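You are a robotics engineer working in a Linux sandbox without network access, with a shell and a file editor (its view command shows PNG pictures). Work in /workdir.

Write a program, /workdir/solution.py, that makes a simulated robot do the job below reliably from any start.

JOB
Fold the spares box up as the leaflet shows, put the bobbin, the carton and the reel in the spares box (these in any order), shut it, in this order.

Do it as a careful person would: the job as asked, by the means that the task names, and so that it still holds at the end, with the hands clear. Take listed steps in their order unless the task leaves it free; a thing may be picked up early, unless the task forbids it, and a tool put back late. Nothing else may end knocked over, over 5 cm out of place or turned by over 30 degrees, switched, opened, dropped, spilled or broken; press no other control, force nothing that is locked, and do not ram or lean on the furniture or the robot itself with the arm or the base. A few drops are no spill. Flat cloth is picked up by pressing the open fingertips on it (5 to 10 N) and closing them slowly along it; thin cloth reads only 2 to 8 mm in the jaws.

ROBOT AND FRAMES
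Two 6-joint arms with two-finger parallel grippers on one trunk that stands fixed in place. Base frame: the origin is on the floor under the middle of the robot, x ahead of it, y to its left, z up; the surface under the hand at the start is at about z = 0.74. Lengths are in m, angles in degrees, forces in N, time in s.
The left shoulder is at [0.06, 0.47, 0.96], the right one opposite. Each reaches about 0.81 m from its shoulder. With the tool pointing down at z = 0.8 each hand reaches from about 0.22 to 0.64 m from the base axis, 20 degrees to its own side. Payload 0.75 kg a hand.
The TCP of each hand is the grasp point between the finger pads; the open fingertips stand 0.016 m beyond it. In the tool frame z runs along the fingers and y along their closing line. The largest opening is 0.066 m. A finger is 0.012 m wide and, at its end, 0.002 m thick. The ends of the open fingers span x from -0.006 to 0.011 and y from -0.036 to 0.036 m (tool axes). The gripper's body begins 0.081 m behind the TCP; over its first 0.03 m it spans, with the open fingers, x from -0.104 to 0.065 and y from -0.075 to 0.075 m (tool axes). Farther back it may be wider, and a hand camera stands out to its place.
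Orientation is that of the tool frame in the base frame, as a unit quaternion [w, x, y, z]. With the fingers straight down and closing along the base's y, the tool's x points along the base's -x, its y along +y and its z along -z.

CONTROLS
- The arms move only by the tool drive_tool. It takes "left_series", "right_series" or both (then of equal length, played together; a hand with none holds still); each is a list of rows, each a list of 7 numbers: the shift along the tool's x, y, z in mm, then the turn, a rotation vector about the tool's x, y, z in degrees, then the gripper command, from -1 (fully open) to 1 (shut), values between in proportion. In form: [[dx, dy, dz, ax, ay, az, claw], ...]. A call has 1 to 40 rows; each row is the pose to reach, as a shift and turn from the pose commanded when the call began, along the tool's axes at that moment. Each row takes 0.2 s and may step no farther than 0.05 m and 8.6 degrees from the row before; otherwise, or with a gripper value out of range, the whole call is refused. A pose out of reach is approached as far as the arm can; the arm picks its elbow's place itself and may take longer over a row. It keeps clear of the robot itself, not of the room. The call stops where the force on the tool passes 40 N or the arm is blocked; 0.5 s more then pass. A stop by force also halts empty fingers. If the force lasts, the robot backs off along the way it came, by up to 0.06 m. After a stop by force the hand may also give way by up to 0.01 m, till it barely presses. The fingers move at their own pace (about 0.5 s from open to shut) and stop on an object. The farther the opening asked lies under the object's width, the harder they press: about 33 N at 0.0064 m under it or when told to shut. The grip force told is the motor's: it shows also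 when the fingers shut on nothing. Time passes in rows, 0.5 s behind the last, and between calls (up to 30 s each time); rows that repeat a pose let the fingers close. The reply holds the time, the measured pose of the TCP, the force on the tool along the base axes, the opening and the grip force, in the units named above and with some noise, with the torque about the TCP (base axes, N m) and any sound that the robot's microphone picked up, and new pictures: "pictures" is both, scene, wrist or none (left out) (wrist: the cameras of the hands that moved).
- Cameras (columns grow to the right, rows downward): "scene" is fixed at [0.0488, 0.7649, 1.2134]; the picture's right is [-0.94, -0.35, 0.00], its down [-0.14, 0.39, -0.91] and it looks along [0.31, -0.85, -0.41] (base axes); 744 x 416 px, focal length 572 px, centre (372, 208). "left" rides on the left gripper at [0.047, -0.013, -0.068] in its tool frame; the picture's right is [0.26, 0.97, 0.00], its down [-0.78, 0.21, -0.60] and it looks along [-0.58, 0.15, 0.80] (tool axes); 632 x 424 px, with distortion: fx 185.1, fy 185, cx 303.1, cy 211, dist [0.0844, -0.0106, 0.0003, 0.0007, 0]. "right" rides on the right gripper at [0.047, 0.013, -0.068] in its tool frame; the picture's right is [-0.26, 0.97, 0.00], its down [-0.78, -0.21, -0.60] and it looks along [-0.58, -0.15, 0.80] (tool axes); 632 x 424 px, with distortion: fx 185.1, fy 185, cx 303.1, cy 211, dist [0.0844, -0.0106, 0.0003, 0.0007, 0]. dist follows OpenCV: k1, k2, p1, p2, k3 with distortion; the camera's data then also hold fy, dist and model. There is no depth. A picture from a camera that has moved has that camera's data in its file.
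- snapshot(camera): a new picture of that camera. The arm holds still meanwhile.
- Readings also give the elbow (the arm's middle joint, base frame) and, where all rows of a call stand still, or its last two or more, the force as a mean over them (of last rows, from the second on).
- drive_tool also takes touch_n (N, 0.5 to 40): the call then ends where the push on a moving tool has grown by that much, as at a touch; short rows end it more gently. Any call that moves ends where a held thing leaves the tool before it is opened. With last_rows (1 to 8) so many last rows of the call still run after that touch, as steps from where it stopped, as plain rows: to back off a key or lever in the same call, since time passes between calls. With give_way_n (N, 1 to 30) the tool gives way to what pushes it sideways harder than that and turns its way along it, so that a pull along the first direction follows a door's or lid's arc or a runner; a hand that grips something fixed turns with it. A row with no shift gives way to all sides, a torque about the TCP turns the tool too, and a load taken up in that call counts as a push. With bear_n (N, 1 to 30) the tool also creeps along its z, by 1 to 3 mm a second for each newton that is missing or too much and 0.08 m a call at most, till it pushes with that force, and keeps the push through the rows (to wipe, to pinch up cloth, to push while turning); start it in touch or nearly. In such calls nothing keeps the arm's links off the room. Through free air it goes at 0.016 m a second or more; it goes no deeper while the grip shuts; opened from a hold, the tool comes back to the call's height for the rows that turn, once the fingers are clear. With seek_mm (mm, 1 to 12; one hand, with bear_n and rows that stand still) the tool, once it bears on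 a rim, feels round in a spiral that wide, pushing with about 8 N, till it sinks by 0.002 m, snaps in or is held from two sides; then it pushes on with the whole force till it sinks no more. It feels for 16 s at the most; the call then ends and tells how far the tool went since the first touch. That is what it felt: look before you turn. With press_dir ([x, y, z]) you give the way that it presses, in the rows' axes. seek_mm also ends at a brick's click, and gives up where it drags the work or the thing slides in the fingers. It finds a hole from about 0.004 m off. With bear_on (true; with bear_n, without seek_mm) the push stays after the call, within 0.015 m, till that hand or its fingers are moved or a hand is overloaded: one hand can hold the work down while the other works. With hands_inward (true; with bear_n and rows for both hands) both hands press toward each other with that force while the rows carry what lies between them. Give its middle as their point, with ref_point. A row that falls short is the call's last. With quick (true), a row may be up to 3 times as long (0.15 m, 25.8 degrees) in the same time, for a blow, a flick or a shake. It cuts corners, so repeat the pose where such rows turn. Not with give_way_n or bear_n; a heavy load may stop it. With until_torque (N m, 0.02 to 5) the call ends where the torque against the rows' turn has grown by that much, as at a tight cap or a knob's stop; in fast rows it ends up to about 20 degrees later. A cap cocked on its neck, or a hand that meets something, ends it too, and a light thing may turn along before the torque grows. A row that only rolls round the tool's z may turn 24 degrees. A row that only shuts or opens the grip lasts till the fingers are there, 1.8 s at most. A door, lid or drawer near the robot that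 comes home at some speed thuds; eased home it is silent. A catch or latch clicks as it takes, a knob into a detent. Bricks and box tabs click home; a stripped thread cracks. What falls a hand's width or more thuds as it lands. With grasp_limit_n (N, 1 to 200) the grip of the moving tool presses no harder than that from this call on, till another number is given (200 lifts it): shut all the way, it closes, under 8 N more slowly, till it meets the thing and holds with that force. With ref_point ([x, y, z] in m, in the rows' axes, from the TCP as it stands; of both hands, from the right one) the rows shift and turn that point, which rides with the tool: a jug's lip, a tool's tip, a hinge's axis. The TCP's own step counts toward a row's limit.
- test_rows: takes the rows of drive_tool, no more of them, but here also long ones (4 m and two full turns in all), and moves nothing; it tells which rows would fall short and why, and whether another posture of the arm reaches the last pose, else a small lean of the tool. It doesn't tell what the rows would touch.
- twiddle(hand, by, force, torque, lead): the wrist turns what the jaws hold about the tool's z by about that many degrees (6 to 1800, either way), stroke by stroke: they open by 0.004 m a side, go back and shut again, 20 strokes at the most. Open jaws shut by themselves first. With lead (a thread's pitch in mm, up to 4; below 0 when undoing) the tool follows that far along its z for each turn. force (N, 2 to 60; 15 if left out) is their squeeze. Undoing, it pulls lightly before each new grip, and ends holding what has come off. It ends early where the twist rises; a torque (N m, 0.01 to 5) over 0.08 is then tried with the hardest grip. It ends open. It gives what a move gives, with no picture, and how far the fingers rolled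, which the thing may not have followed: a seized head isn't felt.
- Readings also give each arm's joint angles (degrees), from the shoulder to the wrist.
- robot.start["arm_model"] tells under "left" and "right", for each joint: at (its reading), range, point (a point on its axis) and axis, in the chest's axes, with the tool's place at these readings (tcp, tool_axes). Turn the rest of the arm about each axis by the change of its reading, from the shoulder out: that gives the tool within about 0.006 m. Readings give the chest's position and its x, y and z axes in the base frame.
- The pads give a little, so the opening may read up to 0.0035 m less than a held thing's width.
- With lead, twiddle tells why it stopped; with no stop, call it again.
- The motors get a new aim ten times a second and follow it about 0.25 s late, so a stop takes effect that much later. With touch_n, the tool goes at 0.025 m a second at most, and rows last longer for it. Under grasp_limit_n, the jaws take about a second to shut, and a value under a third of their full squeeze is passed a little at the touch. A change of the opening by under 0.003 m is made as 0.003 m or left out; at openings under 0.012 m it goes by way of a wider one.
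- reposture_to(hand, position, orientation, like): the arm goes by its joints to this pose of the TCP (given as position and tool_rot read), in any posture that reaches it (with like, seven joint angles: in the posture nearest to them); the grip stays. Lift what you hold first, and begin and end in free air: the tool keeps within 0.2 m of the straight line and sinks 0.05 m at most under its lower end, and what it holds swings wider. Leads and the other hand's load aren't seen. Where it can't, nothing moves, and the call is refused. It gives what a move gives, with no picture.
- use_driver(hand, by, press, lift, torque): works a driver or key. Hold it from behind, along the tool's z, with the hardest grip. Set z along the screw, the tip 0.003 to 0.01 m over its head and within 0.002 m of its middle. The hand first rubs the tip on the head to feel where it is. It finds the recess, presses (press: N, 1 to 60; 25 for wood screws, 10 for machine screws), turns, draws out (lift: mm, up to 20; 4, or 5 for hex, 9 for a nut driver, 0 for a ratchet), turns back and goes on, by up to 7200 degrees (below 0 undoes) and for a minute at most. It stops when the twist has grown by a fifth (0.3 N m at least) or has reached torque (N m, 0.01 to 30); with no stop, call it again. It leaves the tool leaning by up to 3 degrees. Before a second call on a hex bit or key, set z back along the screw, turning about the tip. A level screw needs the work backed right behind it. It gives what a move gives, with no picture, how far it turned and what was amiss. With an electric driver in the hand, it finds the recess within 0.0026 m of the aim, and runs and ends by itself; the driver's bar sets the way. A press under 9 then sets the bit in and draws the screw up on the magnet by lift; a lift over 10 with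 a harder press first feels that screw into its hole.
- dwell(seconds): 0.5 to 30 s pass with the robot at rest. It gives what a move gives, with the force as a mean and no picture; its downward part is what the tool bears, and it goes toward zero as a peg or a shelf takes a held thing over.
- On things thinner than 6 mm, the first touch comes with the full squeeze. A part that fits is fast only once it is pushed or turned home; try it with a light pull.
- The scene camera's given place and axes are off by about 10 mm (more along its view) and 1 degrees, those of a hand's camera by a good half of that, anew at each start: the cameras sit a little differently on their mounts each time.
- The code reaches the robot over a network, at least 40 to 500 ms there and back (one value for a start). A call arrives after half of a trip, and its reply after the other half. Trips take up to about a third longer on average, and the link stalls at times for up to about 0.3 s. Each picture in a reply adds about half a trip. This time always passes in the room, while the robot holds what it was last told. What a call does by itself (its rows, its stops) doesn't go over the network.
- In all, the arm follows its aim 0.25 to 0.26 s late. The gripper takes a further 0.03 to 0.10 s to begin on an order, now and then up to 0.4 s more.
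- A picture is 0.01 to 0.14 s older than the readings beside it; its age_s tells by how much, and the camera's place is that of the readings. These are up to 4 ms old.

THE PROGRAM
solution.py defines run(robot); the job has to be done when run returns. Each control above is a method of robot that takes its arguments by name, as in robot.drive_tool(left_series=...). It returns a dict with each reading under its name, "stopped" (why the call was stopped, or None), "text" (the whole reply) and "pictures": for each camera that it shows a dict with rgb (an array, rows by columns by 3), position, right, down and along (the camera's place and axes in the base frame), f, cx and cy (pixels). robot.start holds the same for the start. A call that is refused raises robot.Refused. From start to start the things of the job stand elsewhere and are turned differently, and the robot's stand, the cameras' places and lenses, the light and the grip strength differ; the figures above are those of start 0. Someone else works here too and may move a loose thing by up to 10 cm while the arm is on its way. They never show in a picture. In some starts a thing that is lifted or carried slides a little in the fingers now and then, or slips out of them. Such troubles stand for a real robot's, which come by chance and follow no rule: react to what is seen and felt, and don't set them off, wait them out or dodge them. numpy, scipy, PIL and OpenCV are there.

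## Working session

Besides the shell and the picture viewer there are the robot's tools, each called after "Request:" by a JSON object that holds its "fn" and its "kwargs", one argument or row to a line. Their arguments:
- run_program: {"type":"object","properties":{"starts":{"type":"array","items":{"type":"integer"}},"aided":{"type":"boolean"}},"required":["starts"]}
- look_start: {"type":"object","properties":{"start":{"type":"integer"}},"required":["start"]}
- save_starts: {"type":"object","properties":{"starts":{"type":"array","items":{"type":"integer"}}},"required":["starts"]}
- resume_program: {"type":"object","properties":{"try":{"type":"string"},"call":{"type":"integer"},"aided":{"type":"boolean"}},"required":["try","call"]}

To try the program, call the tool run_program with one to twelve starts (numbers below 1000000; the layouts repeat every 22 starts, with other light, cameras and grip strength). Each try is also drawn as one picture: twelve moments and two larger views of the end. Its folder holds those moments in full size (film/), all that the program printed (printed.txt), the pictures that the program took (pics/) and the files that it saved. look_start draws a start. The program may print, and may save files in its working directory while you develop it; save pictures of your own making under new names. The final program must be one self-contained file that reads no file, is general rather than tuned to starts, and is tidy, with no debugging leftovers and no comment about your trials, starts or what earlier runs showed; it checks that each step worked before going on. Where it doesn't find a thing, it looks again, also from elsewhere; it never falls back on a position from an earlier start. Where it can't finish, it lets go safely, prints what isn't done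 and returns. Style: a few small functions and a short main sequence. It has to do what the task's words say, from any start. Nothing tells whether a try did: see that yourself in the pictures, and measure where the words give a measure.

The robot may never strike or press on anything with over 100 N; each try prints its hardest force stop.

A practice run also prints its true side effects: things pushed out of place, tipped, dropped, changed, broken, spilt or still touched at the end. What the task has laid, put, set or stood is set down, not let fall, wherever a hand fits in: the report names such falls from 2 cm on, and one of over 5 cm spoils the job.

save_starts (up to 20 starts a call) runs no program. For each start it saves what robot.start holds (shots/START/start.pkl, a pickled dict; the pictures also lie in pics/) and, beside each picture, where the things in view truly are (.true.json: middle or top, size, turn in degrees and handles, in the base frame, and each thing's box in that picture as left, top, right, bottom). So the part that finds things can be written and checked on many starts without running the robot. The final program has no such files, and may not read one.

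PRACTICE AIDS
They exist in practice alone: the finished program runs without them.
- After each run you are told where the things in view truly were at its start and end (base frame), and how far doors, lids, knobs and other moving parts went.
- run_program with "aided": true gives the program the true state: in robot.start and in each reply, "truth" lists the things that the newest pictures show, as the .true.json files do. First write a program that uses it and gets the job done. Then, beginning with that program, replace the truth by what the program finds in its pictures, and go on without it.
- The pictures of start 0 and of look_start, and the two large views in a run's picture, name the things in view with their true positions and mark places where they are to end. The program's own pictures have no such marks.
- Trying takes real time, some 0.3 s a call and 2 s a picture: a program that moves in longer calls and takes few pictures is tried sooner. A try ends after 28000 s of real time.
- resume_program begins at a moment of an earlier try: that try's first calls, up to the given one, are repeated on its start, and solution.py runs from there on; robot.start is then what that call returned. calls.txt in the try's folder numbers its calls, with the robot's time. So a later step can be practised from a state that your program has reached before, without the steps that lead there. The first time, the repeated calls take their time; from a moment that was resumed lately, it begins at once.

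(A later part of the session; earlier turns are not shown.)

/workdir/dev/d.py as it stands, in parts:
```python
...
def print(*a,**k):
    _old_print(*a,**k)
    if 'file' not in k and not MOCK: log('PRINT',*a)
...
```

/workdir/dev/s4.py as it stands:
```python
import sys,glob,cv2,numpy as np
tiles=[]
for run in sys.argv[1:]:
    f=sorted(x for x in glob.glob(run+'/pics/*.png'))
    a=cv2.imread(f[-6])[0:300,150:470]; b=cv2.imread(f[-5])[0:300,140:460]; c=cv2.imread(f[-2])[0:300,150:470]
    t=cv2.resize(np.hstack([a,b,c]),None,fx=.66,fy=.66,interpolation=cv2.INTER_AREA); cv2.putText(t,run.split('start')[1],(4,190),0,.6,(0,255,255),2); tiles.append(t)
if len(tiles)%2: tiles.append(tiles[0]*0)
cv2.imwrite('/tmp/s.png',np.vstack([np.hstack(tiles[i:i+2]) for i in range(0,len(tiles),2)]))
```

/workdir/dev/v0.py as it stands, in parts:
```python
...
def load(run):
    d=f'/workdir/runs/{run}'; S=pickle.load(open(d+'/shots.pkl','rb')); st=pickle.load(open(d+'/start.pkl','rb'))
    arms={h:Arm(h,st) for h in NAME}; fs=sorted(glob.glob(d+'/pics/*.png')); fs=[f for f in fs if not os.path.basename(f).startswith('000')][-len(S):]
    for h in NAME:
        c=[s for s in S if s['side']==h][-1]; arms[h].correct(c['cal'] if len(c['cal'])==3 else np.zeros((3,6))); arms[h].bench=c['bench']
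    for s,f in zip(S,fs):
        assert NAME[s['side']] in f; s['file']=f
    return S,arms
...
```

```bash
cd /workdir; python3 dev/s4.py runs/072_start10*; sed -n '/^def transfer/,$p' src/i_*.py; for r in 1023 1031; do python3 - $r <<'P'
import sys,re
L=[l.split() for l in open(f'runs/072_start{sys.argv[1]}/calls.txt') if l[0].isdigit()]
t=[float(l[1]) for l in L]
print(sys.argv[1],' '.join(f"{l[0]}:{'S' if l[3]=='snapshot' else ''}{b-a:.1f}" for l,a,b in zip(L[1:],t,t[1:]) if (int(l[0])<130 and int(l[0])>60 if sys.argv[1]=='1023' else int(l[0])>310)))
P
ls runs/072_start$r/pics | grep png | tr '\n' ' '; echo; done
```

```text
def transfer(rig, name, *choices):
    """Picks an item up and sets it down at the first kind of place that it can be taken to."""
    plan = approach(rig, name, choices)
    side, arm, grasp, start, (place, axes) = plan.side, plan.arm, plan.grasp, rig.items.pop(name), plan.goal
    rig.settle({side: holding(*start, grasp, WIDE, 28)})
    rig.move({side: [holding(*start, grasp, gap) for gap in (WIDE, 0)]}, pace=12, hold=1)
    rig.unsettled.add(name)
    route = [holding(*pose, grasp, 0) for pose in routes(rig, side, start, plan.goal)[plan.way]]
    near, down = holding(place + Z * 10, axes, grasp, 0), holding(place - Z, axes, grasp, 0, press=3)
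    for part in (route[:1], route[1:], [near], [down]):
        if not 14 < arm.width < 58:
            raise Trouble(f"the {name} is not in the fingers")
        rig.move({side: part}, pace=18, loaded=True)
    rig.unsettled.discard(name)
    arm.gap, gap = max(arm.width - 4, 0), min(arm.width + 12, WIDE)
    rig.move({side: [holding(place, axes, grasp, gap)]}, hold=1)
    rig.move({side: [holding(place + Z * z, axes, grasp, gap) for z in (25, 95)]}, pace=18)
    check(rig)


def set_aside(rig, name, reach=np.inf):
    """Takes an item out of the lane in which the box is worked on, or in from beyond an easy reach."""
    def awkward():
        x, y, _ = locate(rig, name).T
        return np.abs(y - rig.lane).min() < 147 or x.max() > reach

    if awkward():
        transfer(rig, name, places_aside)
    if awkward():
        raise Trouble(f"the {name} is still in the way")


def make_room(rig, x=None):
    """Clears the lane, and brings the box to where the next fold is made."""
    for name in SIZES:
        set_aside(rig, name)
    if x:
        bring(rig, x)


def pack(rig, name):
    """Sets an item down in the box, unless it lies well in there. One that has merely fallen in is taken up again."""
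    def inside():
        return margin_in_box(rig, locate(rig, name)) > -1

    if not inside():
        set_aside(rig, name, 570)
    if not inside() or name in rig.unsettled:
        rig.unsettled.discard(name)
        bring(rig, 360)
        transfer(rig, name, places_in_box, places_aside)
    if not inside():
        raise Trouble(f"the {name} does not lie well in the box")
1023 61:1.2 62:2.4 63:1.4 64:0.8 65:S0.1 66:2.1 67:1.4 68:1.8 69:1.6 70:15.6 71:1.6 72:2.0 73:1.6 74:S0.1 75:S0.2 76:2.2 77:S0.1 78:S0.2 79:2.6 80:0.8 81:S0.1 82:1.9 83:1.2 84:1.2 85:2.4 86:1.4 87:0.8 88:S0.1 89:1.9 90:1.4 91:1.9 92:1.6 93:15.5 94:1.7 95:2.0 96:1.6 97:S0.1 98:S0.3 99:2.5 100:S0.1 101:S0.1 102:2.7 103:S0.1 104:2.2 105:5.2 106:8.6 107:4.8 108:S0.0 109:3.6 110:2.0 111:5.3 112:1.1 113:4.6 114:S0.1 115:2.3 116:3.4 117:S0.1 118:S0.1 119:3.1 120:S0.1 121:S0.2 122:2.6 123:S0.1 124:2.2 125:5.2 126:8.6 127:4.7 128:S0.1 129:3.5
000_left.png 000_right.png 000_scene.png 002_left.png 003_right.png 005_left.png 006_right.png 009_left.png 010_right.png 012_left.png 013_right.png 016_left.png 017_right.png 019_left.png 020_right.png 024_left.png 036_left.png 037_right.png 042_left.png 050_left.png 051_right.png 054_left.png 055_right.png 061_left.png 062_right.png 064_left.png 065_right.png 069_left.png 077_left.png 088_left.png 089_right.png 092_left.png 093_right.png 096_right.png 104_right.png 115_left.png 116_right.png 118_left.png 119_right.png 122_left.png 128_left.png 136_left.png 139_left.png 140_right.png 142_left.png 143_right.png 146_right.png 152_right.png 159_right.png 162_left.png 163_right.png 166_left.png 167_right.png 172_left.png 173_right.png 175_left.png 176_right.png 180_right.png 187_right.png 196_left.png 197_right.png 199_left.png 200_right.png 203_left.png 211_left.png 218_left.png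 228_left.png 229_right.png 232_left.png 233_right.png 236_right.png 243_right.png 253_left.png 254_right.png 256_left.png 257_right.png 296_left.png 297_right.png 299_left.png 300_right.png 310_left.png 311_right.png 314_left.png 315_right.png 324_left.png 325_right.png 329_left.png 340_left.png 341_right.png 345_left.png 356_left.png 357_right.png 361_right.png 372_left.png 373_right.png 375_left.png 376_right.png 398_left.png 399_right.png 
1031 311:S0.0 312:S0.2 313:6.9 314:3.8 315:1.5 316:S0.1 317:1.3 318:3.2 319:1.0 320:5.6 321:1.1 322:0.8 323:1.0 324:1.7 325:6.0 326:S0.0 327:S0.1 328:6.7 329:3.8 330:1.5 331:S0.1 332:1.2 333:2.9 334:1.8 335:0.7 336:4.2 337:S0.0 338:S0.1 339:6.7 340:3.8 341:1.6 342:S0.0 343:1.3 344:2.9 345:1.0 346:4.4 347:1.1 348:0.8 349:1.0 350:1.7 351:4.3 352:S0.0 353:S0.1 354:3.3 355:S0.0 356:S0.1 357:1.6 358:1.6 359:2.6 360:1.1 361:1.4 362:1.6 363:1.3 364:1.0 365:1.0 366:1.1 367:1.4 368:1.2 369:4.6 370:1.0 371:2.2 372:1.7 373:5.6 374:1.8 375:5.5 376:3.4 377:S0.0 378:S0.1
000_left.png 000_right.png 000_scene.png 002_left.png 003_right.png 005_left.png 006_right.png 009_left.png 010_right.png 012_left.png 013_right.png 016_left.png 017_right.png 019_left.png 020_right.png 023_left.png 024_right.png 030_left.png 031_right.png 033_left.png 034_right.png 040_left.png 041_right.png 044_left.png 045_right.png 048_left.png 057_left.png 065_left.png 077_left.png 078_right.png 080_left.png 081_right.png 085_right.png 093_right.png 104_left.png 105_right.png 108_left.png 109_right.png 111_left.png 118_left.png 126_left.png 129_left.png 130_right.png 132_left.png 133_right.png 136_right.png 142_right.png 149_right.png 152_left.png 153_right.png 156_left.png 157_right.png 162_left.png 163_right.png 165_left.png 166_right.png 170_left.png 177_left.png 185_left.png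 194_left.png 195_right.png 197_left.png 198_right.png 201_left.png 209_left.png 219_left.png 220_right.png 222_left.png 223_right.png 226_right.png 234_right.png 241_right.png 251_left.png 252_right.png 254_left.png 255_right.png 291_left.png 292_right.png 294_left.png 295_right.png 305_left.png 306_right.png 308_left.png 309_right.png 318_left.png 319_right.png 324_left.png 335_left.png 336_right.png 340_left.png 350_left.png 351_right.png 356_left.png 366_left.png 367_right.png 372_right.png 378_left.png 379_right.png 383_right.png 394_left.png 395_right.png 397_left.png 398_right.png 420_left.png 421_right.png 
```

View /tmp/s.png

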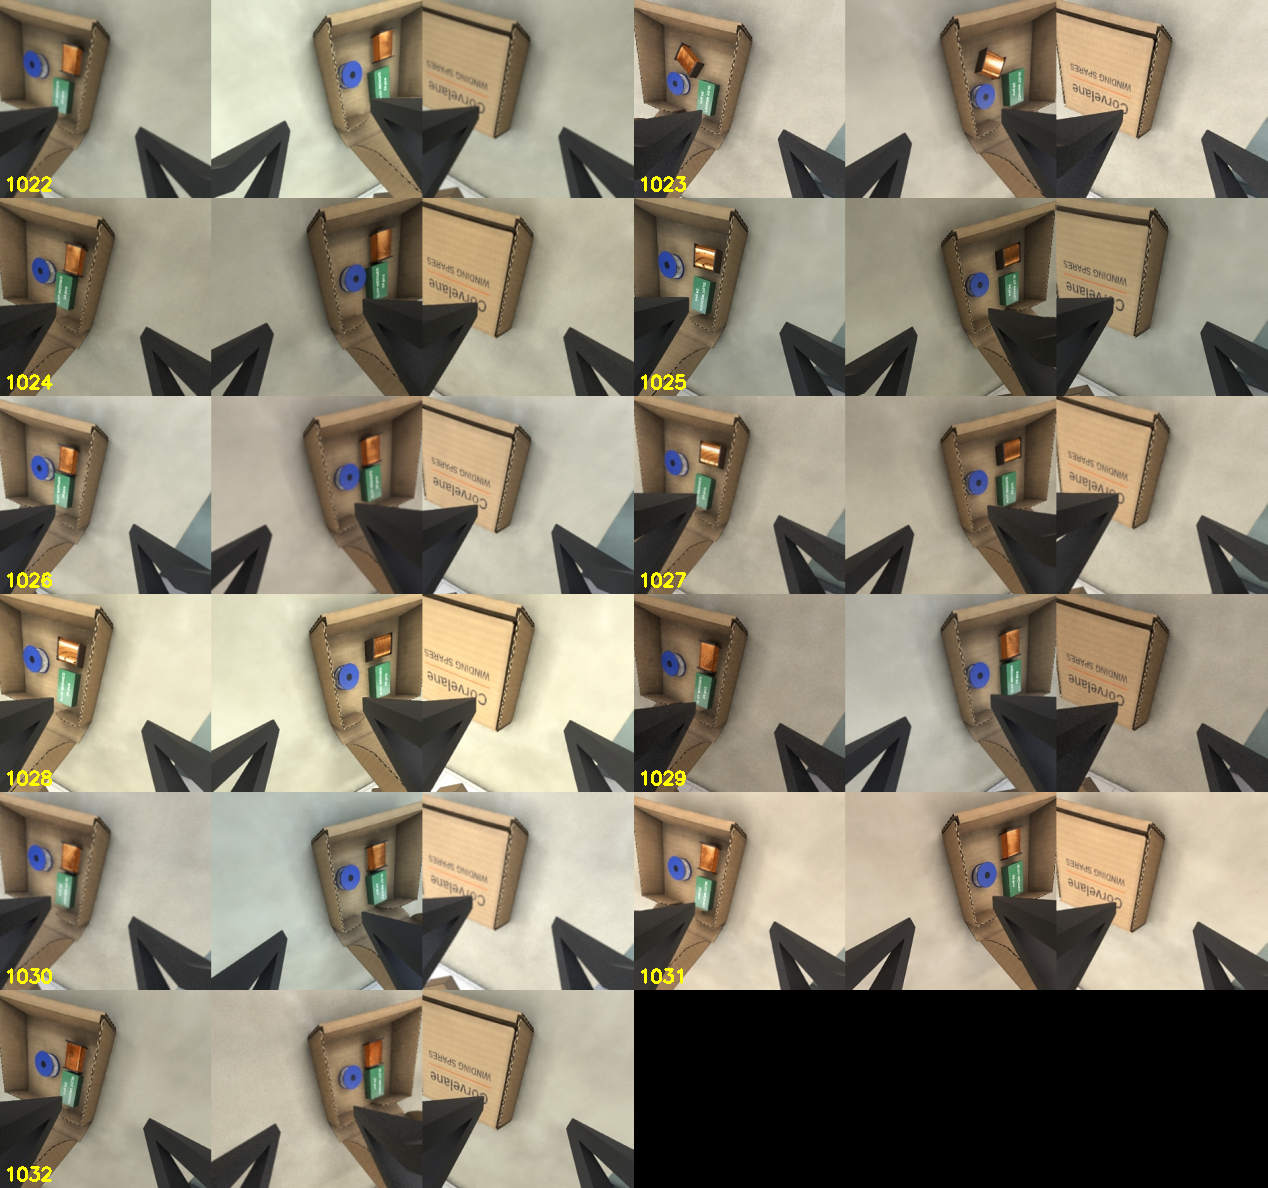

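```bash
cd /workdir; python3 - <<'P'
import cv2,json,numpy as np
rows=[]
for run,f,kind in (('1023',['024_left','036_left','042_left','050_left'],'b'),('1031',['367_right','372_right','379_right','383_right'],'r')):
    r=f'runs/072_start{run}/pics/'; ims=[]
    for n in f:
        j=json.load(open(r+n+'.json')); im0=cv2.imread(r+n+'.png'); im=im0.astype(int)
        m=((im[...,0]-im[...,2])>60) if kind=='r' else ((im[...,2]-im[...,0])>85)&(im[...,2]>1.6*im[...,1])
        k,lab,st,c=cv2.connectedComponentsWithStats(m.astype(np.uint8))
        if k>1:
            i=1+st[1:,4].argmax(); K=np.array([[j['f'],0,j['cx']],[0,j.get('fy',j['f']),j['cy']],[0,0,1]])
            u=cv2.undistortPoints(c[i][None,None],K,np.array(j['dist']))[0,0]
            d=u[0]*np.array(j['right'])+u[1]*np.array(j['down'])+np.array(j['along']); p=np.array(j['position'])
            print(run,n,c[i].round(),(p+d*(0.757-p[2])/d[2]).round(3))
        cv2.putText(im0,run+' '+n,(5,20),0,.7,(0,255,255),2); ims.append(cv2.resize(im0,None,fx=.7,fy=.7,interpolation=cv2.INTER_AREA))
    rows.append(np.hstack(ims))
cv2.imwrite('/tmp/a.png',np.vstack(rows))
L=[l.split() for l in open('runs/072_start1023/calls.txt') if l[0].isdigit()]
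t=[float(l[1]) for l in L]
print(' '.join(f"{l[0]}:{'S' if l[3]=='snapshot' else ''}{b-a:.1f}" for l,a,b in zip(L[1:],t,t[1:]) if int(l[0])<56))
P
```

```text
1023 036_left [397. 349.] [0.6   0.116 0.757]
1023 042_left [312. 152.] [0.594 0.14  0.757]
1023 050_left [465. 319.] [0.535 0.158 0.757]
1031 367_right [148. 187.] [ 0.37  -0.178  0.757]
1031 372_right [300. 153.] [ 0.372 -0.179  0.757]
1031 379_right [40. 47.] [ 0.287 -0.179  0.757]
1031 383_right [307. 149.] [ 0.286 -0.184  0.757]
2:S0.1 3:S0.2 4:2.5 5:S0.0 6:S0.3 7:2.7 8:S0.1 9:S0.1 10:4.2 11:S0.1 12:S0.1 13:2.6 14:S0.0 15:S0.2 16:3.8 17:S0.1 18:S0.1 19:18.9 20:1.6 21:S0.1 22:1.3 23:2.9 24:1.0 25:2.8 26:1.0 27:1.0 28:1.0 29:1.9 30:1.8 31:S0.1 32:S0.2 33:2.2 34:2.8 35:1.6 36:S0.1 37:1.4 38:2.4 39:1.9 40:0.8 41:2.8 42:S0.1 43:S0.2 44:2.1 45:S0.1 46:S0.2 47:2.4 48:2.2 49:1.2 50:1.6 51:S0.1 52:S0.2 53:2.1 54:S0.1 55:S0.1
```

View /tmp/a.png

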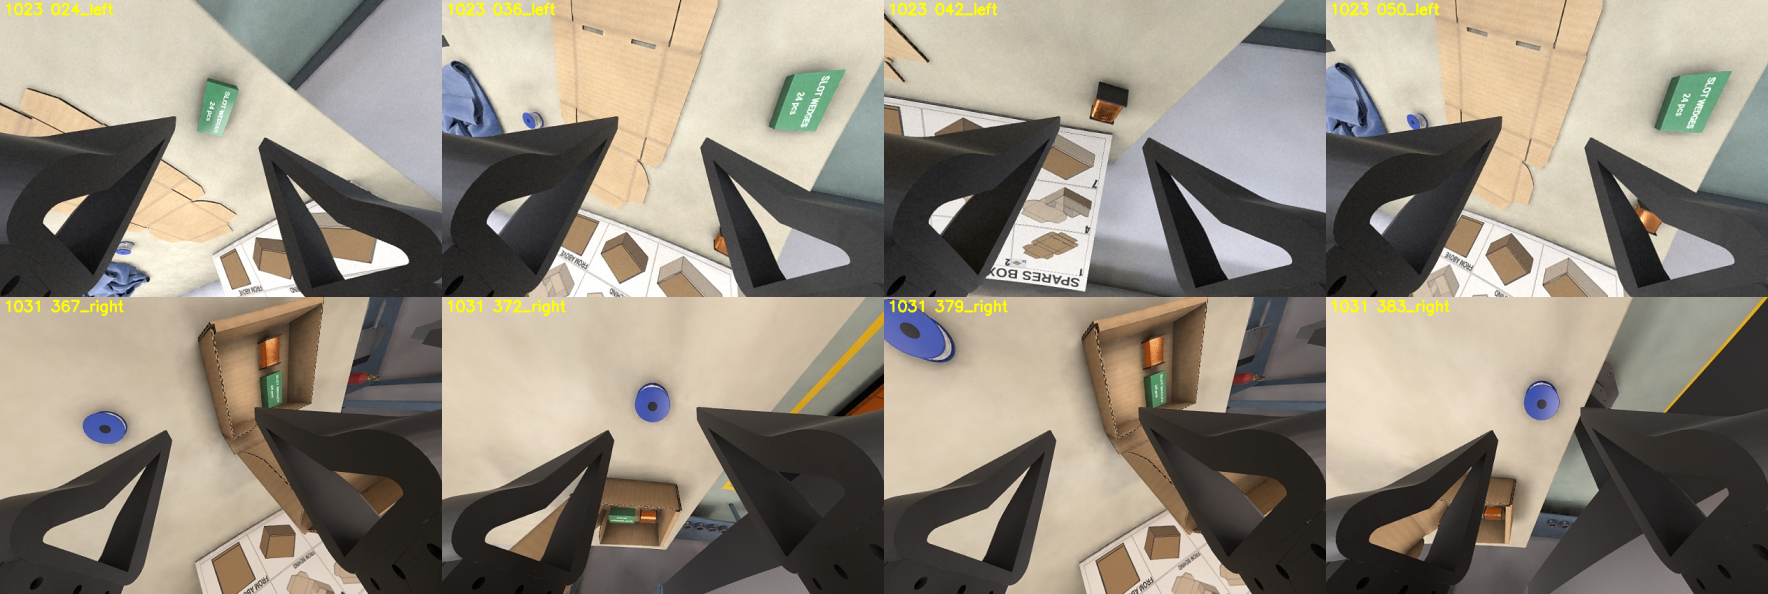

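```bash
cd /workdir; cmp solution.py dev/final_071.py && echo "same as tested"; sed -n 1,22p solution.py; echo ...; sed -n '/^def achieve/,$p' solution.py; grep -n -i "open(\|pickle\|truth\|trial\|debug\|todo\|start [0-9]\|imwrite\|np.load" solution.py; grep -n "#" solution.py | head -30
```

```text
same as tested
"""Folds up the spares box, puts the carton, the bobbin and the reel in it, and shuts it.

The hand cameras find the box and the items, and calibrate the arms on the flat blank. Each crease is bent past
its place, since card springs back, and is looked at before the next one. Lengths are in mm, angles in degrees
and forces in N.
"""
import contextlib
import itertools
import re

import cv2
import numpy as np
from scipy.optimize import least_squares
from scipy.spatial.transform import Rotation

X, Y, Z = np.eye(3)
LEFT, RIGHT = 1, -1
NAME = {LEFT: "left", RIGHT: "right"}
BENCH = 740.0
TRUNK = 181.0
WIDE = 66.0

...
def achieve(rig, step, *details, tries=8):
    """Does a step, and does it again after a fresh look where it goes wrong."""
    for attempt in range(tries):
        try:
            if attempt and step is not survey:
                check(rig)
            return step(rig, *details)
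        except (Trouble, ValueError) as why:
            reason = f"{' '.join(map(str, (step.__name__, *details)))}: {why}"
            print("Went wrong:", reason)
            rig.let_go()
    raise Trouble(reason)


# ---- Moving the box on the bench

def way_to(rig, x, waypoints):
    """Both hands' paths as they go along with the box until it lies straight in its lane, this far ahead."""
    start, spot, paths = rig.box.spot, np.array([x, rig.lane, 0]), {side: [] for side in NAME}
    for between in np.linspace(start, spot, int(np.max(np.abs(spot - start) / (10, 10, 3))) + 2)[1:]:
        rig.box = Box.lying(*between, rig.box.angles)
        for side in NAME:
            paths[side].append(waypoints(side))
    return paths


def arrived(rig, x, within=8):
    return np.all(np.abs(rig.box.spot - (x, rig.lane, 0)) < (within, within, within / 2))


def slide_out(rig, x):
    """Slides the blank along under both hands' fingertips."""
    def tip(side, u, z, press=0):
        v, least = (99, 5) if rig.box.angles.get(NAME[side] + " side", 0) < 11 else (25, 28)
        far = np.linalg.norm((rig.box.world((u, side * v, 0)) - rig.arms[side].points[1])[:2])
        return rig.at((u, side * v, z), lean(side, np.clip((far - 490) / 4, least, 38)), 0, force=Z * -press)

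    for _ in range(4):
        u = {s: next((u for u in (85, 45, 0) if rig.arms[s].stretch(*tip(s, u, 3)) < 560), -45) for s in NAME}
        rig.fly({s: tip(s, u[s], 60) for s in NAME})
        look(rig)
        rig.move({s: [tip(s, u[s], 8), tip(s, u[s], 3), tip(s, u[s], 3, 10)] for s in NAME}, hold=1)
        paths = way_to(rig, x, lambda s: tip(s, u[s], 3, 10))
        for side, path in paths.items():
            drag = 7 * unit(path[-1][0] - rig.arms[side].aimed()[0])
            paths[side] = [(p, R, gap, force + drag) for p, R, gap, force in path]
        rig.move(paths, hold=1)
        for arm in rig.arms.values():
            arm.relax()
        check(rig)
        if arrived(rig, x):
            return
    raise Trouble("the blank does not follow the fingers")


def wall(rig, side, gap, z=24, v=76.3, ahead=0, tilt=0, press=0):
    """A waypoint for gripping a side wall. The box may be tilted about its front edge or its back edge."""
    pivot, T = np.array([66.5 * np.sign(tilt), 0, 1.5]), turn(Y * tilt)
    tip = pivot + T @ ([35, side * v, z] - pivot) - X * 0.75 * max(tilt, 0)
    return rig.at(tip, T @ lean(side, 0, ahead), gap, force=Z * -press)


def grip_walls(rig, ahead=0):
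    v = 76.3 + 30 * np.mean([cos(rig.box.angles[name + " side"]) for name in NAME.values()])
    rig.fly({s: wall(rig, s, 44, 72, v, ahead) for s in NAME})
    look(rig)
    way = (44, 60, v), (44, 24, v), (0, 24, 76.3)
    rig.move({s: [wall(rig, s, *point, ahead) for point in way] for s in NAME}, hold=1)
    if not all(0.8 < arm.width < 6 for arm in rig.arms.values()):
        raise Trouble("the side walls are not in the fingers")


def carry(rig, x, ahead=0):
    rig.move(way_to(rig, x, lambda side: wall(rig, side, 0, ahead=ahead)), hold=1)


def rock(rig, angle, seconds, ahead=0):
    """Tilts the box by its side walls, so that the bench folds the flat panel behind that edge."""
    tilts = np.linspace(0, angle, int(abs(angle) / 6) + 2)
    rig.move({s: [wall(rig, s, 0, ahead=ahead, tilt=tilt) for tilt in tilts[1:]] for s in NAME}, hold=1)
    rig.wait(seconds)
    way = [(24, tilt) for tilt in tilts[-2::-1]] + [(22, 0)]
    rig.move({s: [wall(rig, s, 0, z, ahead=ahead, tilt=tilt) for z, tilt in way] for s in NAME})


def release_walls(rig, sides=NAME, ahead=0):
    way = (0, 24, 76.3), (32, 24, 78), (32, 72, 80)
    rig.move({s: [wall(rig, s, *point, ahead) for point in way] for s in sides})


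def bring(rig, x):
    """Brings the box to lie straight in its lane, this far ahead, unless it does so already."""
    if arrived(rig, x, 16):
        return
    if min(rig.box.angles.get(name + " side", 0) for name in NAME.values()) < 60:
        return slide_out(rig, x)
    ahead = 30 * (rig.box.angles.get("back wall", 0) > 15 or rig.box.place[0] > 380)
    grip_walls(rig, ahead)
    carry(rig, x, ahead)
    release_walls(rig, ahead=ahead)
    check(rig)
    if not arrived(rig, x, 12):
        raise Trouble("the box did not come along")


# ---- Folding

STROKES = ((10, 14), (16, 16), (6, 12), (20, 18), (10, 16), (14, 12), (10, 14))
SPRUNG = {"front wall": 52, "wall top": 52, "inner wall": 61}
LOCKED = {"front wall": 89, "wall top": 84, "inner wall": 95}


def pin(rig, side, u, v, inward, ahead, other):
    """Holds the card down with one hand, and brings the other to a waypoint."""
    def tip(z, press=0):
        return rig.at((u, side * v, z), lean(side, inward, ahead), 0, force=Z * -press)

    rig.fly({side: tip(70), -side: other})
    look(rig)
    rig.move({side: [tip(10), tip(3), tip(3, 18)]}, hold=1)


def behind(rig, hinge, out, R):
    """Waypoints for the finger outside a panel: its distance from the hinge, its height, and its push and lift."""
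    finger = np.sign(R[:, 1] @ out)
    return lambda gap, d, z, push=0, lift=0: rig.at(hinge + out * d + Z * z, R, gap, finger, Z * lift - out * push)


def arc(finger, gap, radius, angle, push=0):
    """The waypoint behind a panel that stands at this angle."""
    return finger(gap, radius * cos(angle) + 2 * sin(angle), 1.5 + radius * sin(angle) - 2 * cos(angle),
                  push * sin(angle), push * cos(angle))


def lift_edge(rig, side, name, leaning, gap, r):
    """Rubs the edge of a flat panel upward until it stays raised, then gets under it and stands it up."""
    for tilt, push in STROKES:
        finger = leaning(tilt)
        rig.fly({side: finger(gap, r + 6, 60)}, height=55)
        look(rig, [side], {name: 12})
        if rig.box.angles[name] > 11:
            break
        rig.settle({side: finger(gap, r + 6, 10)})
        rig.move({side: [finger(gap, r + 4, *point) for point in ((4,), (0,), (0, 0, -6))]})
        rig.move({side: [finger(gap, r, 0, push, -5)]})
        rig.move({side: [finger(gap, np.sqrt(r ** 2 - (0.85 * z) ** 2), z, push) for z in (0, 3, 6, 10, 14, 18, 22, 26, 30)]})
        rig.move({side: [finger(gap, r + 8, 33), finger(gap, r + 8, 55)]})
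    else:
        raise Trouble(f"the {name} does not come up")
    finger = leaning(42)
    rig.fly({side: finger(gap, r + 9, 45)}, height=40)
    rig.settle({side: finger(gap, r + 9, 12)})
    path = [(r + 6, 3), (r - 4, 3)] + [(r * cos(a), 0.78 * r * sin(a), 4, 2) for a in (25, 38, 52, 65)]
    rig.move({side: [finger(gap, *point) for point in path]})


def fold_side(rig, side):
    def leaning(tilt):
        return behind(rig, np.array([0, side * 76.3, 0]), side * Y, lean(side, tilt))

    make_room(rig, 315)
    pin(rig, -side, 0, 25, 28, 0, leaning(10)(WIDE, 51, 60))
    lift_edge(rig, side, NAME[side] + " side", leaning, WIDE, 45)
    rig.move({side: [arc(leaning(42), WIDE, 33, angle, 2) for angle in range(75, 136, 15)]})
    rig.wait(15)
    rig.move({side: [arc(leaning(42), WIDE, 33, angle) for angle in range(120, 50, -15)]})
    check(rig, {NAME[side] + " side": (68, 81, 100)})


def fold_ears(rig, side):
    """Takes each ear of a side wall by its faces and swings it well inward."""
    def ear(end, angle, gap, z=25, out=0):
        along = np.array([end * cos(angle), -side * sin(angle), 0])
        z_axis, x_axis = along * sin(13) - Z * cos(13), -along * cos(13) - Z * sin(13)
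        R = np.column_stack([x_axis, np.cross(z_axis, x_axis), z_axis])
        return rig.at([end * 63.2, side * (76.3 + out), z] + 45 * along, R, gap)

    make_room(rig, 315)
    wanted = {NAME[side] + " back ear": (66, 88, 115), NAME[side] + " front ear": (66, 83, 100)}
    for name, end, seconds in zip(wanted, (1, -1), (8, 0.5)):
        angle = rig.box.angles.get(name, 0)
        if angle >= wanted[name][0]:
            continue
        if rig.arms[-side].force.any():
            rig.fly({side: ear(end, angle, 54, 70, 6)})
        else:
            pin(rig, -side, 160, 60, 35, 10, ear(end, angle, 54, 70, 6))
            look(rig, [side])
        rig.move({side: [ear(end, angle, 54, 60, 6), ear(end, angle, 54, 25, 6), ear(end, angle, 0)]}, hold=1)
        rig.move({side: [ear(end, a, 0) for a in np.linspace(angle, 158, 24)[1:]]})
        rig.wait(seconds)
        rig.move({side: [ear(end, a, 0) for a in np.linspace(158, 100, 9)[1:]] + [ear(end, 90, 30), ear(end, 90, 30, 70)]})
        look(rig, [side], {name: wanted[name][1]})
    check(rig, wanted)


def fold_flap(rig):
    """Folds the flap short of square, so that it will rub on the front wall and hold the lid."""
    side = rig.near
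    finger = behind(rig, np.array([235, side * 22, 0]), X, lean(side, 35, -7, side * Y))
    make_room(rig, 265)
    pin(rig, -side, 155, -18, 36, 18, finger(46, 43, 60))
    lift_edge(rig, side, "flap", lambda tilt: finger, 46, 36.7)
    rig.move({side: [arc(finger, 46, 26, angle, 3) for angle in (80, 95, 110, 125)]}, hold=3)
    rig.move({side: [arc(finger, 46, 26, angle) for angle in (105, 85, 65)] + [finger(46, 30, 30)]})
    check(rig, {"flap": (52, 68, 90)})


def fold_wing(rig, side):
    """Folds a wing flat onto the lid, so that it springs back to lean a little inward."""
    def leaning(tilt, ahead=0):
        return behind(rig, np.array([182, side * 72, 0]), side * Y, lean(side, tilt, ahead))

    make_room(rig, 265)
    pin(rig, -side, 182, 20, 28, 10, leaning(10)(46, 43, 60))
    lift_edge(rig, side, NAME[side] + " wing", leaning, 46, 37)
    over = leaning(34, 10)
    way = ((80, 46), (90, 44), (110, 40), (130, 32), (150, 28), (165, 26))
    rig.move({side: [arc(over, gap, 26.6, angle, 3) for angle, gap in way] + [over(26, -26.6, 6, 0, -10)]}, hold=1)
    rig.wait(3)
    rig.move({side: [over(26, -26.6, 6)] + [arc(over, gap, 26.6, angle) for angle, gap in way[-2::-1]]})
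    check(rig, {NAME[side] + " wing": (90, 100, 125)})


def raise_front(rig, side):
    """Reaches under the front wall from the side and creases it upright."""
    def finger(u, v, z):
        return rig.at((u, side * v, z), turn(Z * -side * 10) @ lean(side, 53), WIDE, side)

    def under(angle, v):
        return finger(-66.4 - 68 * cos(angle) - 12 * sin(angle), v, 2 + (68 - 12 * cos(angle)) * sin(angle))

    rig.fly({side: finger(-130, 97, 70)})
    rig.move({side: [finger(-130, 92, 8), finger(-130, 88, 3), finger(-130, 64, 4)]})
    rig.move({side: [under(angle, 60) for angle in (15, 30, 45)] + [under(angle, 55) for angle in (60, 75, 86)]}, hold=5)
    rig.move({side: [under(angle, 55) for angle in (70, 55, 40)] + [finger(-135, 100, 55), finger(-100, 130, 80)]})


def front_finger(rig, side, u, z, gap, ahead=20, press=0):
    """A waypoint for the inner one of two fingers that lie across the front wall."""
    R = lean(side, 15, ahead, side * Y)
    return rig.at((u, side * 38, z), R, gap, np.sign(R[0, 1]), Z * -press)


def work_front(rig, side, pace, hold, *points):
    rig.move({side: [front_finger(rig, side, *point) for point in points]}, pace, hold)


def roll_front(rig, side):
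    """Pushes the front wall up and rolls its top over the ears."""
    rig.fly({side: front_finger(rig, side, -120, 120, 0, 12)}, height=120)
    work_front(rig, side, 12, 0, (-150, 100, 0, 12), (-150, 54, 0, 12), (-122, 70, 0), (-100, 80, 20), (-72, 84, 40))
    work_front(rig, side, 10, 0, (-48, 79, 52), (-36, 66, 56), (-29, 52, 56))


def front_face(rig, side):
    """Where the upright front wall's outer face is, now that the box has been pushed against the hand that holds it."""
    holder = rig.arms[-side]
    return -68 + (holder.pose()[0] - holder.aimed()[0]) @ rig.box.axes[:, 0]


def catch_front(rig, side):
    """Pushes up a front wall that is rolled but has sprung back, and takes it between the fingers again."""
    rig.fly({side: front_finger(rig, side, -120, 120, 0, 12)}, height=120)
    work_front(rig, side, 12, 0, (-145, 100, 0, 10), (-145, 42, 0, 10), (-110, 44, 0, 10), (-92, 52, 0, 12))
    work_front(rig, side, 10, 0, (-76, 60, 14), (-56, 64, 44), (-43, 58, 62), (-27, 54, 54))


def lock_front(rig, side):
    """Folds the inner wall down, squeezes it and drags its tabs into their slots, then presses them home."""
    work_front(rig, side, 8, 1, (-27, 46, 46, 20, 3))
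    work_front(rig, side, 8, 1, (-27, 36, 45, 15, 4), (-30, 26, 42, 10, 4))
    work_front(rig, side, 8, 1, (-35, 18, 37, 4, 4), (-40, 11, 32, 0, 4))
    rig.box, outside, clicks = rig.box.folded(SPRUNG), front_face(rig, side), rig.clicks
    for gap in (22, 18, 14, 11):
        work_front(rig, side, 8, 3, (outside + gap, 9, gap, 0))
    for gap in (9, 8, 6.5):
        work_front(rig, side, 8, 1, (outside + 15, 9, 15, 0), (outside + 15, 27, 15, 0))
        work_front(rig, side, 8, 3, (outside + gap, 27, gap, 0))
        work_front(rig, side, 3, 1, (outside + gap, 8, gap, 0))
        if rig.clicks > clicks:
            break
    work_front(rig, side, 25, 0, (outside + 20, 14, 30, 0), (outside + 20, 70, 30, 0))
    seat = [rig.at((outside + 9, side * 20, z), lean(side, 20), 0, force=(press / 8, 0, -press))
            for z, press in ((75, 0), (53, 0), (50, 6), (48, 16))]
    rig.fly({side: seat[0]})
    rig.move({side: seat[1:]}, hold=2)


def fold_front(rig):
    """With one hand holding a side wall, folds the front wall over the ears until its tabs click home."""
    side, rolled, clicks = rig.near, rig.box.angles.get("inner wall", 0) > 30, rig.clicks
    make_room(rig)
    grip_walls(rig)
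    carry(rig, 366)
    if not rolled:
        rock(rig, -52, 0.5)
    release_walls(rig, [side])
    rig.move({-side: [wall(rig, -side, 0, 22, press=5)]})
    for attempt in range(3):
        if rolled or attempt:
            catch_front(rig, side)
        else:
            raise_front(rig, side)
            roll_front(rig, side)
        lock_front(rig, side)
        if rig.clicks > clicks:
            rig.box = rig.box.folded(LOCKED)
            break
    rig.park([side])
    release_walls(rig, [-side])
    check(rig, {"front wall": (76, 89, 108)})
    rig.box = rig.box.folded(LOCKED)


def crease_back(rig):
    """Tilts the box backward, so that the back wall stays raised enough to reach under the lid."""
< truncated lines 342-419 >
...g, name, _side):
    """Poses for an item in the box, each with its merit and the room that it should have."""
    along, across = (-33, *range(-27, 46, 9)), (-44, -35, -26, -13, 0, 13, 20, 26, 32, 40)
    for u, v, yaw in itertools.product(along, across, range(0, 360, 30)):
        pose = rig.box.world((u, v, 3)), rig.box.axes @ turn(Z * yaw)
        if margin_in_box(rig, item_cloud(name, *pose)) > 8:
            yield -0.6 * np.hypot(*np.subtract((u, v), SLOTS[name])) - 6 * abs(sin(yaw)) * (name == "carton"), 10, pose


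def places_aside(rig, name, side):
    """Poses for an item on the bench beside the box's lane, each with its merit and the room that it should have."""
    for x, out, yaw in itertools.product(range(280, 521, 24), (180, 195, 215, 250), range(0, 360, 30)):
        pose = np.array([x, rig.lane + side * out, BENCH]), turn(Z * yaw)
        apart = np.abs(item_cloud(name, *pose)[:, 1] - rig.lane).min()
        depth = rig.depth[tuple(np.int32((pose[0] - MAP[0, 0])[:2] / CELL))]
        if apart > 160 and depth > 30:
            yield 0.1 * min(apart, 190) + 0.25 * min(depth, 64) - 0.03 * abs(x - 400) - 0.01 * out - 3 * (x < 370), 46, pose


def holding(place, axes, grasp, gap, back=0, press=0):
    """The waypoint for the hand at an item, or drawn back from it; grasp has the tool's axes in the item's frame."""
    R = axes @ grasp
    return place + Z * (4 + 6 * abs(R[2, 0])) - R[:, 2] * (16 + back), R, gap, Z * -press


def way_in(rig, side, start, grasp):
    """The open hand's way from the side of the box to where it looks at an item."""
    high, low = (holding(*start, grasp, WIDE, back) for back in (110, 55))
    u, v, _ = rig.box.local(high[0])
    return [(high[0] + rig.box.axes[:, 1] * side * max(170 - side * v, 0) * (u > 20), *high[1:]), high, low]


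def routes(rig, side, start, goal):
    """An item's ways to above its goal: low over the bench as far as can be, or at the height of the walls."""
    def over(pose, z):
        return np.r_[pose[0][:2], BENCH + z], pose[1]

    out = np.clip(side * rig.box.local(start[0])[1], 150, 200)
    wide, close = ((rig.box.world((0, side * v, 0)), goal[1]) for v in (out, 135))
    return ([over(start, 32), over(goal, 32)],
            [over(start, 32), over(wide, 32), over(close, 32), over(close, 61), over(goal, 61)],
            [over(start, 61), over(goal, 61)])


class Transfer:
    """A grasp on an item, a goal and a route, all within one arm's reach and clear of everything else."""

    def __init__(self, rig, name, side, choices):
        self.rig, self.name, self.side, self.arm = rig, name, side, rig.arms[side]
        self.blocks, self.start = obstacles(rig, name), rig.items[name]
        self.hands = {width: hand_points(min(width + 12, WIDE)) for width in (*SIZES[name][:2], WIDE)}
        grasps = best(self.grasps(), 24)
        for spots in self.spots(choices):
            plans = [(merit + more, grasp, width, goal) for merit, grasp, width in grasps
                     for more, goal in self.goals(spots, grasp, width)]
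            for _, self.grasp, width, self.goal in best(plans, 200):
                for self.way, route in enumerate(routes(rig, side, self.start, self.goal)):
                    if self.passable(route, width):
                        return
        raise Trouble(f"there is no clear way for the {name}")

    def room(self, cloud):
        return min(block.distance(cloud).min() for block in self.blocks)

    def clearance(self, points, poses):
        """How near points of the hand come to an obstacle at some poses; nothing where a pose is too far."""
        if any(self.arm.stretch(*pose) > 572 for pose in poses):
            return 0
        return self.room(np.vstack([points @ R.T + p for p, R, *_ in poses]))

    def grasps(self):
        """Grasps across the item or along it. One a little askew turns the item to the jaws as they shut."""
        for yaw, skew, tilt in itertools.product((0, 90, 180, 270), (0, -25, 25), range(-36, 37, 12)):
            grasp, width = turn(Z * (yaw + skew)) @ lean(self.side, 0, tilt), SIZES[self.name][yaw % 180 == 0]
            cost = 0.06 * abs(tilt) + 0.3 * max(width - 30, 0) + abs(skew) * (self.name != "reel") * width / 110
            room = self.clearance(self.hands[WIDE], [holding(*self.start, grasp, WIDE, back) for back in (0, 40, 80, 110)])
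            if room > 0.5:
                with contextlib.suppress(Trouble):
                    joints = self.arm.posture(*holding(*self.start, grasp, WIDE, 55)[:2])
                    yield min(room, 14) + min(room, 7) - cost - 0.01 * abs(joints[5]), grasp, width

    def spots(self, choices):
        """Free places for the item, a hundred at a time and the best first."""
        for places in choices:
            spots = best((merit + 0.5 * min(room, ample), pose)
                         for merit, ample, pose in places(self.rig, self.name, self.side)
                         if (room := self.room(item_cloud(self.name, *pose))) > 0.35 * ample)
            yield from (spots[first:first + 100] for first in range(0, len(spots), 100))

    def goals(self, spots, grasp, width):
        for merit, (place, axes) in spots:
            swing = abs(turn_of(self.start[1].T @ axes)[2])
            if swing >= 150:
                continue
            room = self.clearance(self.hands[width], [holding(place + Z * z, axes, grasp, 0) for z in (0, 45, 95)])
            if room > 1.5:
                yield merit + 1.5 * min(room, 10) - 0.015 * swing, (place, axes)

    def passable(self, route, width):
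        """Whether the arm can follow a route smoothly, with the hand and the item clear all the way."""
        path = way_in(self.rig, self.side, self.start, self.grasp)
        path += [holding(*pose, self.grasp, 0) for pose in (self.start, *route, self.goal)]
        try:
            legs = [[self.arm.posture(*path[0][:2])]]
            for p, R, *_ in path[1:]:
                legs.append(self.arm.line(legs[-1][-1], p, R))
        except Trouble:
            return False
        joints = np.vstack(legs)
        if np.abs(np.diff(joints, axis=0)).max() > 16 or np.abs(joints[:, 4]).min() < 12 or np.abs(joints).max() > 155:
            return False
        p, R, *_ = holding(np.zeros(3), np.eye(3), self.grasp, 0)
        loaded = np.vstack([self.hands[width], (item_points(self.name) - p) @ R])
        stages = (self.hands[WIDE], legs[:4], 0.5), (self.hands[width], legs[4:5], 1.5), (loaded, legs[5:], 1.5)
        return all(self.clearance(points, [self.arm.forward(each) for each in np.vstack(part)]) > least
                   for points, part, least in stages)


def best(options, count=None):
    return sorted(options, key=lambda option: -option[0])[:count]


def locate(rig, name):
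    """Looks round the bench until the item is seen. Gives points of it."""
    for u, v, z, inward, ahead in LOOKOUTS:
        if name not in rig.items:
            rig.fly({s: rig.at((u, s * v, z), lean(s, inward, ahead), WIDE) for s in NAME}, height=140, hold=1)
            note_items(rig, rig.views())
    if name not in rig.items:
        raise Trouble(f"the {name} is not to be seen")
    return item_cloud(name, *rig.items[name])


def approach(rig, name, choices):
    """Brings an open hand over an item, and plans anew until the item is seen to lie where it was taken to be."""
    for _ in range(4):
        side = LEFT if locate(rig, name)[:, 1].mean() > rig.lane else RIGHT
        plan = Transfer(rig, name, side, choices)
        place, axes = rig.items.pop(name)
        path = way_in(rig, side, (place, axes), plan.grasp)
        rig.fly({side: path[0], -side: rig.at((0, -side * 220, 130), lean(-side, 25, -10), WIDE)}, height=110)
        rig.move({side: path[1:]}, hold=1)
        seen = find_item(rig.views([side]), name, rig.depth)
        if seen:
            half = 90 if name == "carton" else 45
            twist = (turn_of(axes.T @ seen[1])[2] + half) % (2 * half) - half
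            rig.items[name] = seen[0], axes @ turn(Z * twist)
            if np.linalg.norm(seen[0] - place) < 12 and abs(twist) < 15:
                return plan
        rig.move({side: path[1::-1]})
    raise Trouble(f"the {name} is seen at a new place each time")


def transfer(rig, name, *choices):
    """Picks an item up and sets it down at the first kind of place that it can be taken to."""
    plan = approach(rig, name, choices)
    side, arm, grasp, start, (place, axes) = plan.side, plan.arm, plan.grasp, rig.items.pop(name), plan.goal
    rig.settle({side: holding(*start, grasp, WIDE, 28)})
    rig.move({side: [holding(*start, grasp, gap) for gap in (WIDE, 0)]}, pace=12, hold=1)
    rig.unsettled.add(name)
    route = [holding(*pose, grasp, 0) for pose in routes(rig, side, start, plan.goal)[plan.way]]
    near, down = holding(place + Z * 10, axes, grasp, 0), holding(place - Z, axes, grasp, 0, press=3)
    for part in (route[:1], route[1:], [near], [down]):
        if not 14 < arm.width < 58:
            raise Trouble(f"the {name} is not in the fingers")
        rig.move({side: part}, pace=18, loaded=True)
    rig.unsettled.discard(name)
    arm.gap, gap = max(arm.width - 4, 0), min(arm.width + 12, WIDE)
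    rig.move({side: [holding(place, axes, grasp, gap)]}, hold=1)
    rig.move({side: [holding(place + Z * z, axes, grasp, gap) for z in (25, 95)]}, pace=18)
    check(rig)


def set_aside(rig, name, reach=np.inf):
    """Takes an item out of the lane in which the box is worked on, or in from beyond an easy reach."""
    def awkward():
        x, y, _ = locate(rig, name).T
        return np.abs(y - rig.lane).min() < 147 or x.max() > reach

    if awkward():
        transfer(rig, name, places_aside)
    if awkward():
        raise Trouble(f"the {name} is still in the way")


def make_room(rig, x=None):
    """Clears the lane, and brings the box to where the next fold is made."""
    for name in SIZES:
        set_aside(rig, name)
    if x:
        bring(rig, x)


def pack(rig, name):
    """Sets an item down in the box, unless it lies well in there. One that has merely fallen in is taken up again."""
    def inside():
        return margin_in_box(rig, locate(rig, name)) > -1

    if not inside():
        set_aside(rig, name, 570)
    if not inside() or name in rig.unsettled:
        rig.unsettled.discard(name)
        bring(rig, 360)
        transfer(rig, name, places_in_box, places_aside)
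    if not inside():
        raise Trouble(f"the {name} does not lie well in the box")


# ---- Shutting

def guide(rig, u, z, ahead, press=0):
    """A waypoint for the fingers that hold the front wall down and, leaning over it, are a ramp for the flap."""
    return rig.at((u, -rig.near * 20, z), lean(-rig.near, 8, ahead), 0, force=(press / 4, 0, -press))


def on_lid(rig, u, z, inward=34, ahead=0, press=0):
    return lid_finger(rig, rig.near, u, 35, z, inward, ahead, (-2 if press else 0, 0, -press))


def hold_front(rig, side):
    holder = rig.arms[-side]
    rig.fly({-side: guide(rig, -75, 85, 35), side: lid_finger(rig, side, 150, 130, 85, 45, -20)})
    look(rig)
    rig.settle({-side: guide(rig, -58, 62, 35)})
    rig.move({-side: [guide(rig, -58, 56, 35), guide(rig, -58, 52, 35, 16)]}, hold=1)
    if holder.pose()[0][2] < holder.aimed()[0][2] - 7:
        raise Trouble("the fingers have missed the front wall")


def swing_lid(rig, side):
    """Reaches behind the lid and swings it over until its flap meets the guiding fingers."""
    axes, origin = rig.box.frames()["lid"]
    u, _, z = rig.box.local(origin + axes @ (155, 0, -30))
    way = [lid_finger(rig, side, max(u, 130), v, min(z, 75), inward, -25) for v, inward in ((115, 45), (50, 40))]
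    rig.move({side: way + [on_lid(rig, 120, 82, 36, -25)]}, pace=15)
    for point in ((97, 82, 36, -25), (72, 84, 36, -25), (50, 86, 34, -15), (28, 90, 34, -5)):
        rig.move({side: [on_lid(rig, *point)]}, pace=8)
    rig.move({side: [on_lid(rig, 25, 87)], -side: [guide(rig, -58, 51, 22, 16)]}, pace=8)


def tuck_flap(rig, side):
    """Pushes the lid down, harder each time, until the flap has slid in behind the front wall."""
    for more in (0, 4, 8):
        rig.move({side: [on_lid(rig, 23, 85)], -side: [guide(rig, -58, 50, 10, 16)]}, pace=8)
        for (u, z, press), ramp in (((17, 78, 2), (-58, 50, 13)), ((12, 67, 4), (-59, 51, 20)), ((9, 58, 6), (-61, 52, 32))):
            rig.move({side: [on_lid(rig, u, z, press=press + more)], -side: [guide(rig, *ramp, 16)]}, pace=4)
        if rig.arms[side].pose()[0][2] < rig.arms[side].aimed()[0][2] + 4:
            return
    rig.move({side: [on_lid(rig, *point) for point in ((28, 90), (60, 105, 36, -15), (120, 105, 36, -25))]}, pace=10)
    raise Trouble("the flap has not gone in")


def press_lid(rig, side):
    """Presses the lid flush with one fingertip, while the other one comes to rest on the front wall."""
    def astride(z, press=0):
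        return rig.at((-48, -side * 35, z), lean(-side, 30, 0, -side * Y), 30, force=Z * -press)

    rig.move({-side: [guide(rig, *point) for point in ((-64, 53, 32), (-75, 62, 32), (-75, 85, 25))] + [astride(85)]})
    rig.settle({-side: astride(70)})
    rig.move({-side: [astride(52), astride(48, 12)]}, pace=5, hold=2)
    rig.move({side: [on_lid(rig, 9, 60), on_lid(rig, 14, 90)]}, pace=10)
    rig.wait(5)
    rig.move({-side: [astride(50), astride(90)]}, pace=10)
    rig.wait(5)


def shut(rig):
    bring(rig, 360)
    for step in (hold_front, swing_lid, tuck_flap, press_lid):
        step(rig, rig.near)
    check(rig, {"back wall": (80, 88, 97), "lid": (85, 94, 104)})


# ---- The job

def fold_box(rig):
    for step in ((survey,), (fold_side, LEFT), (fold_side, RIGHT), (fold_ears, LEFT), (fold_ears, RIGHT), (fold_flap,),
                 (fold_wing, LEFT), (fold_wing, RIGHT), (fold_front,), (crease_back,), (raise_lid,)):
        achieve(rig, *step)


def fill_box(rig):
    """Puts the items in. The second round takes up any that had to wait, and sees that all are still in."""
    for name in SIZES:
        with contextlib.suppress(Trouble):
            achieve(rig, pack, name, tries=4)
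    for name in SIZES:
        achieve(rig, pack, name)


def shut_box(rig):
    achieve(rig, shut)


def run(robot):
    rig = Rig(robot)
    to_do = {"folding the box": fold_box, "putting the items in": fill_box, "shutting the box": shut_box}
    try:
        for stage in list(to_do):
            to_do[stage](rig)
            del to_do[stage]
        print("The box is folded, filled and shut.")
    except Trouble as why:
        with contextlib.suppress(Trouble):
            rig.park()
        print(f"Not done: {', '.join(to_do)} ({why})")
48:# ---- The arms
200:# ---- The model of the box
300:# ---- Seeing the box
530:# ---- Seeing the items
619:# ---- Moving
732:# ---- Looking and checking
816:# ---- Moving the box on the bench
907:# ---- Folding
1158:# ---- Picking and placing
1404:# ---- Shutting
1469:# ---- The job
```

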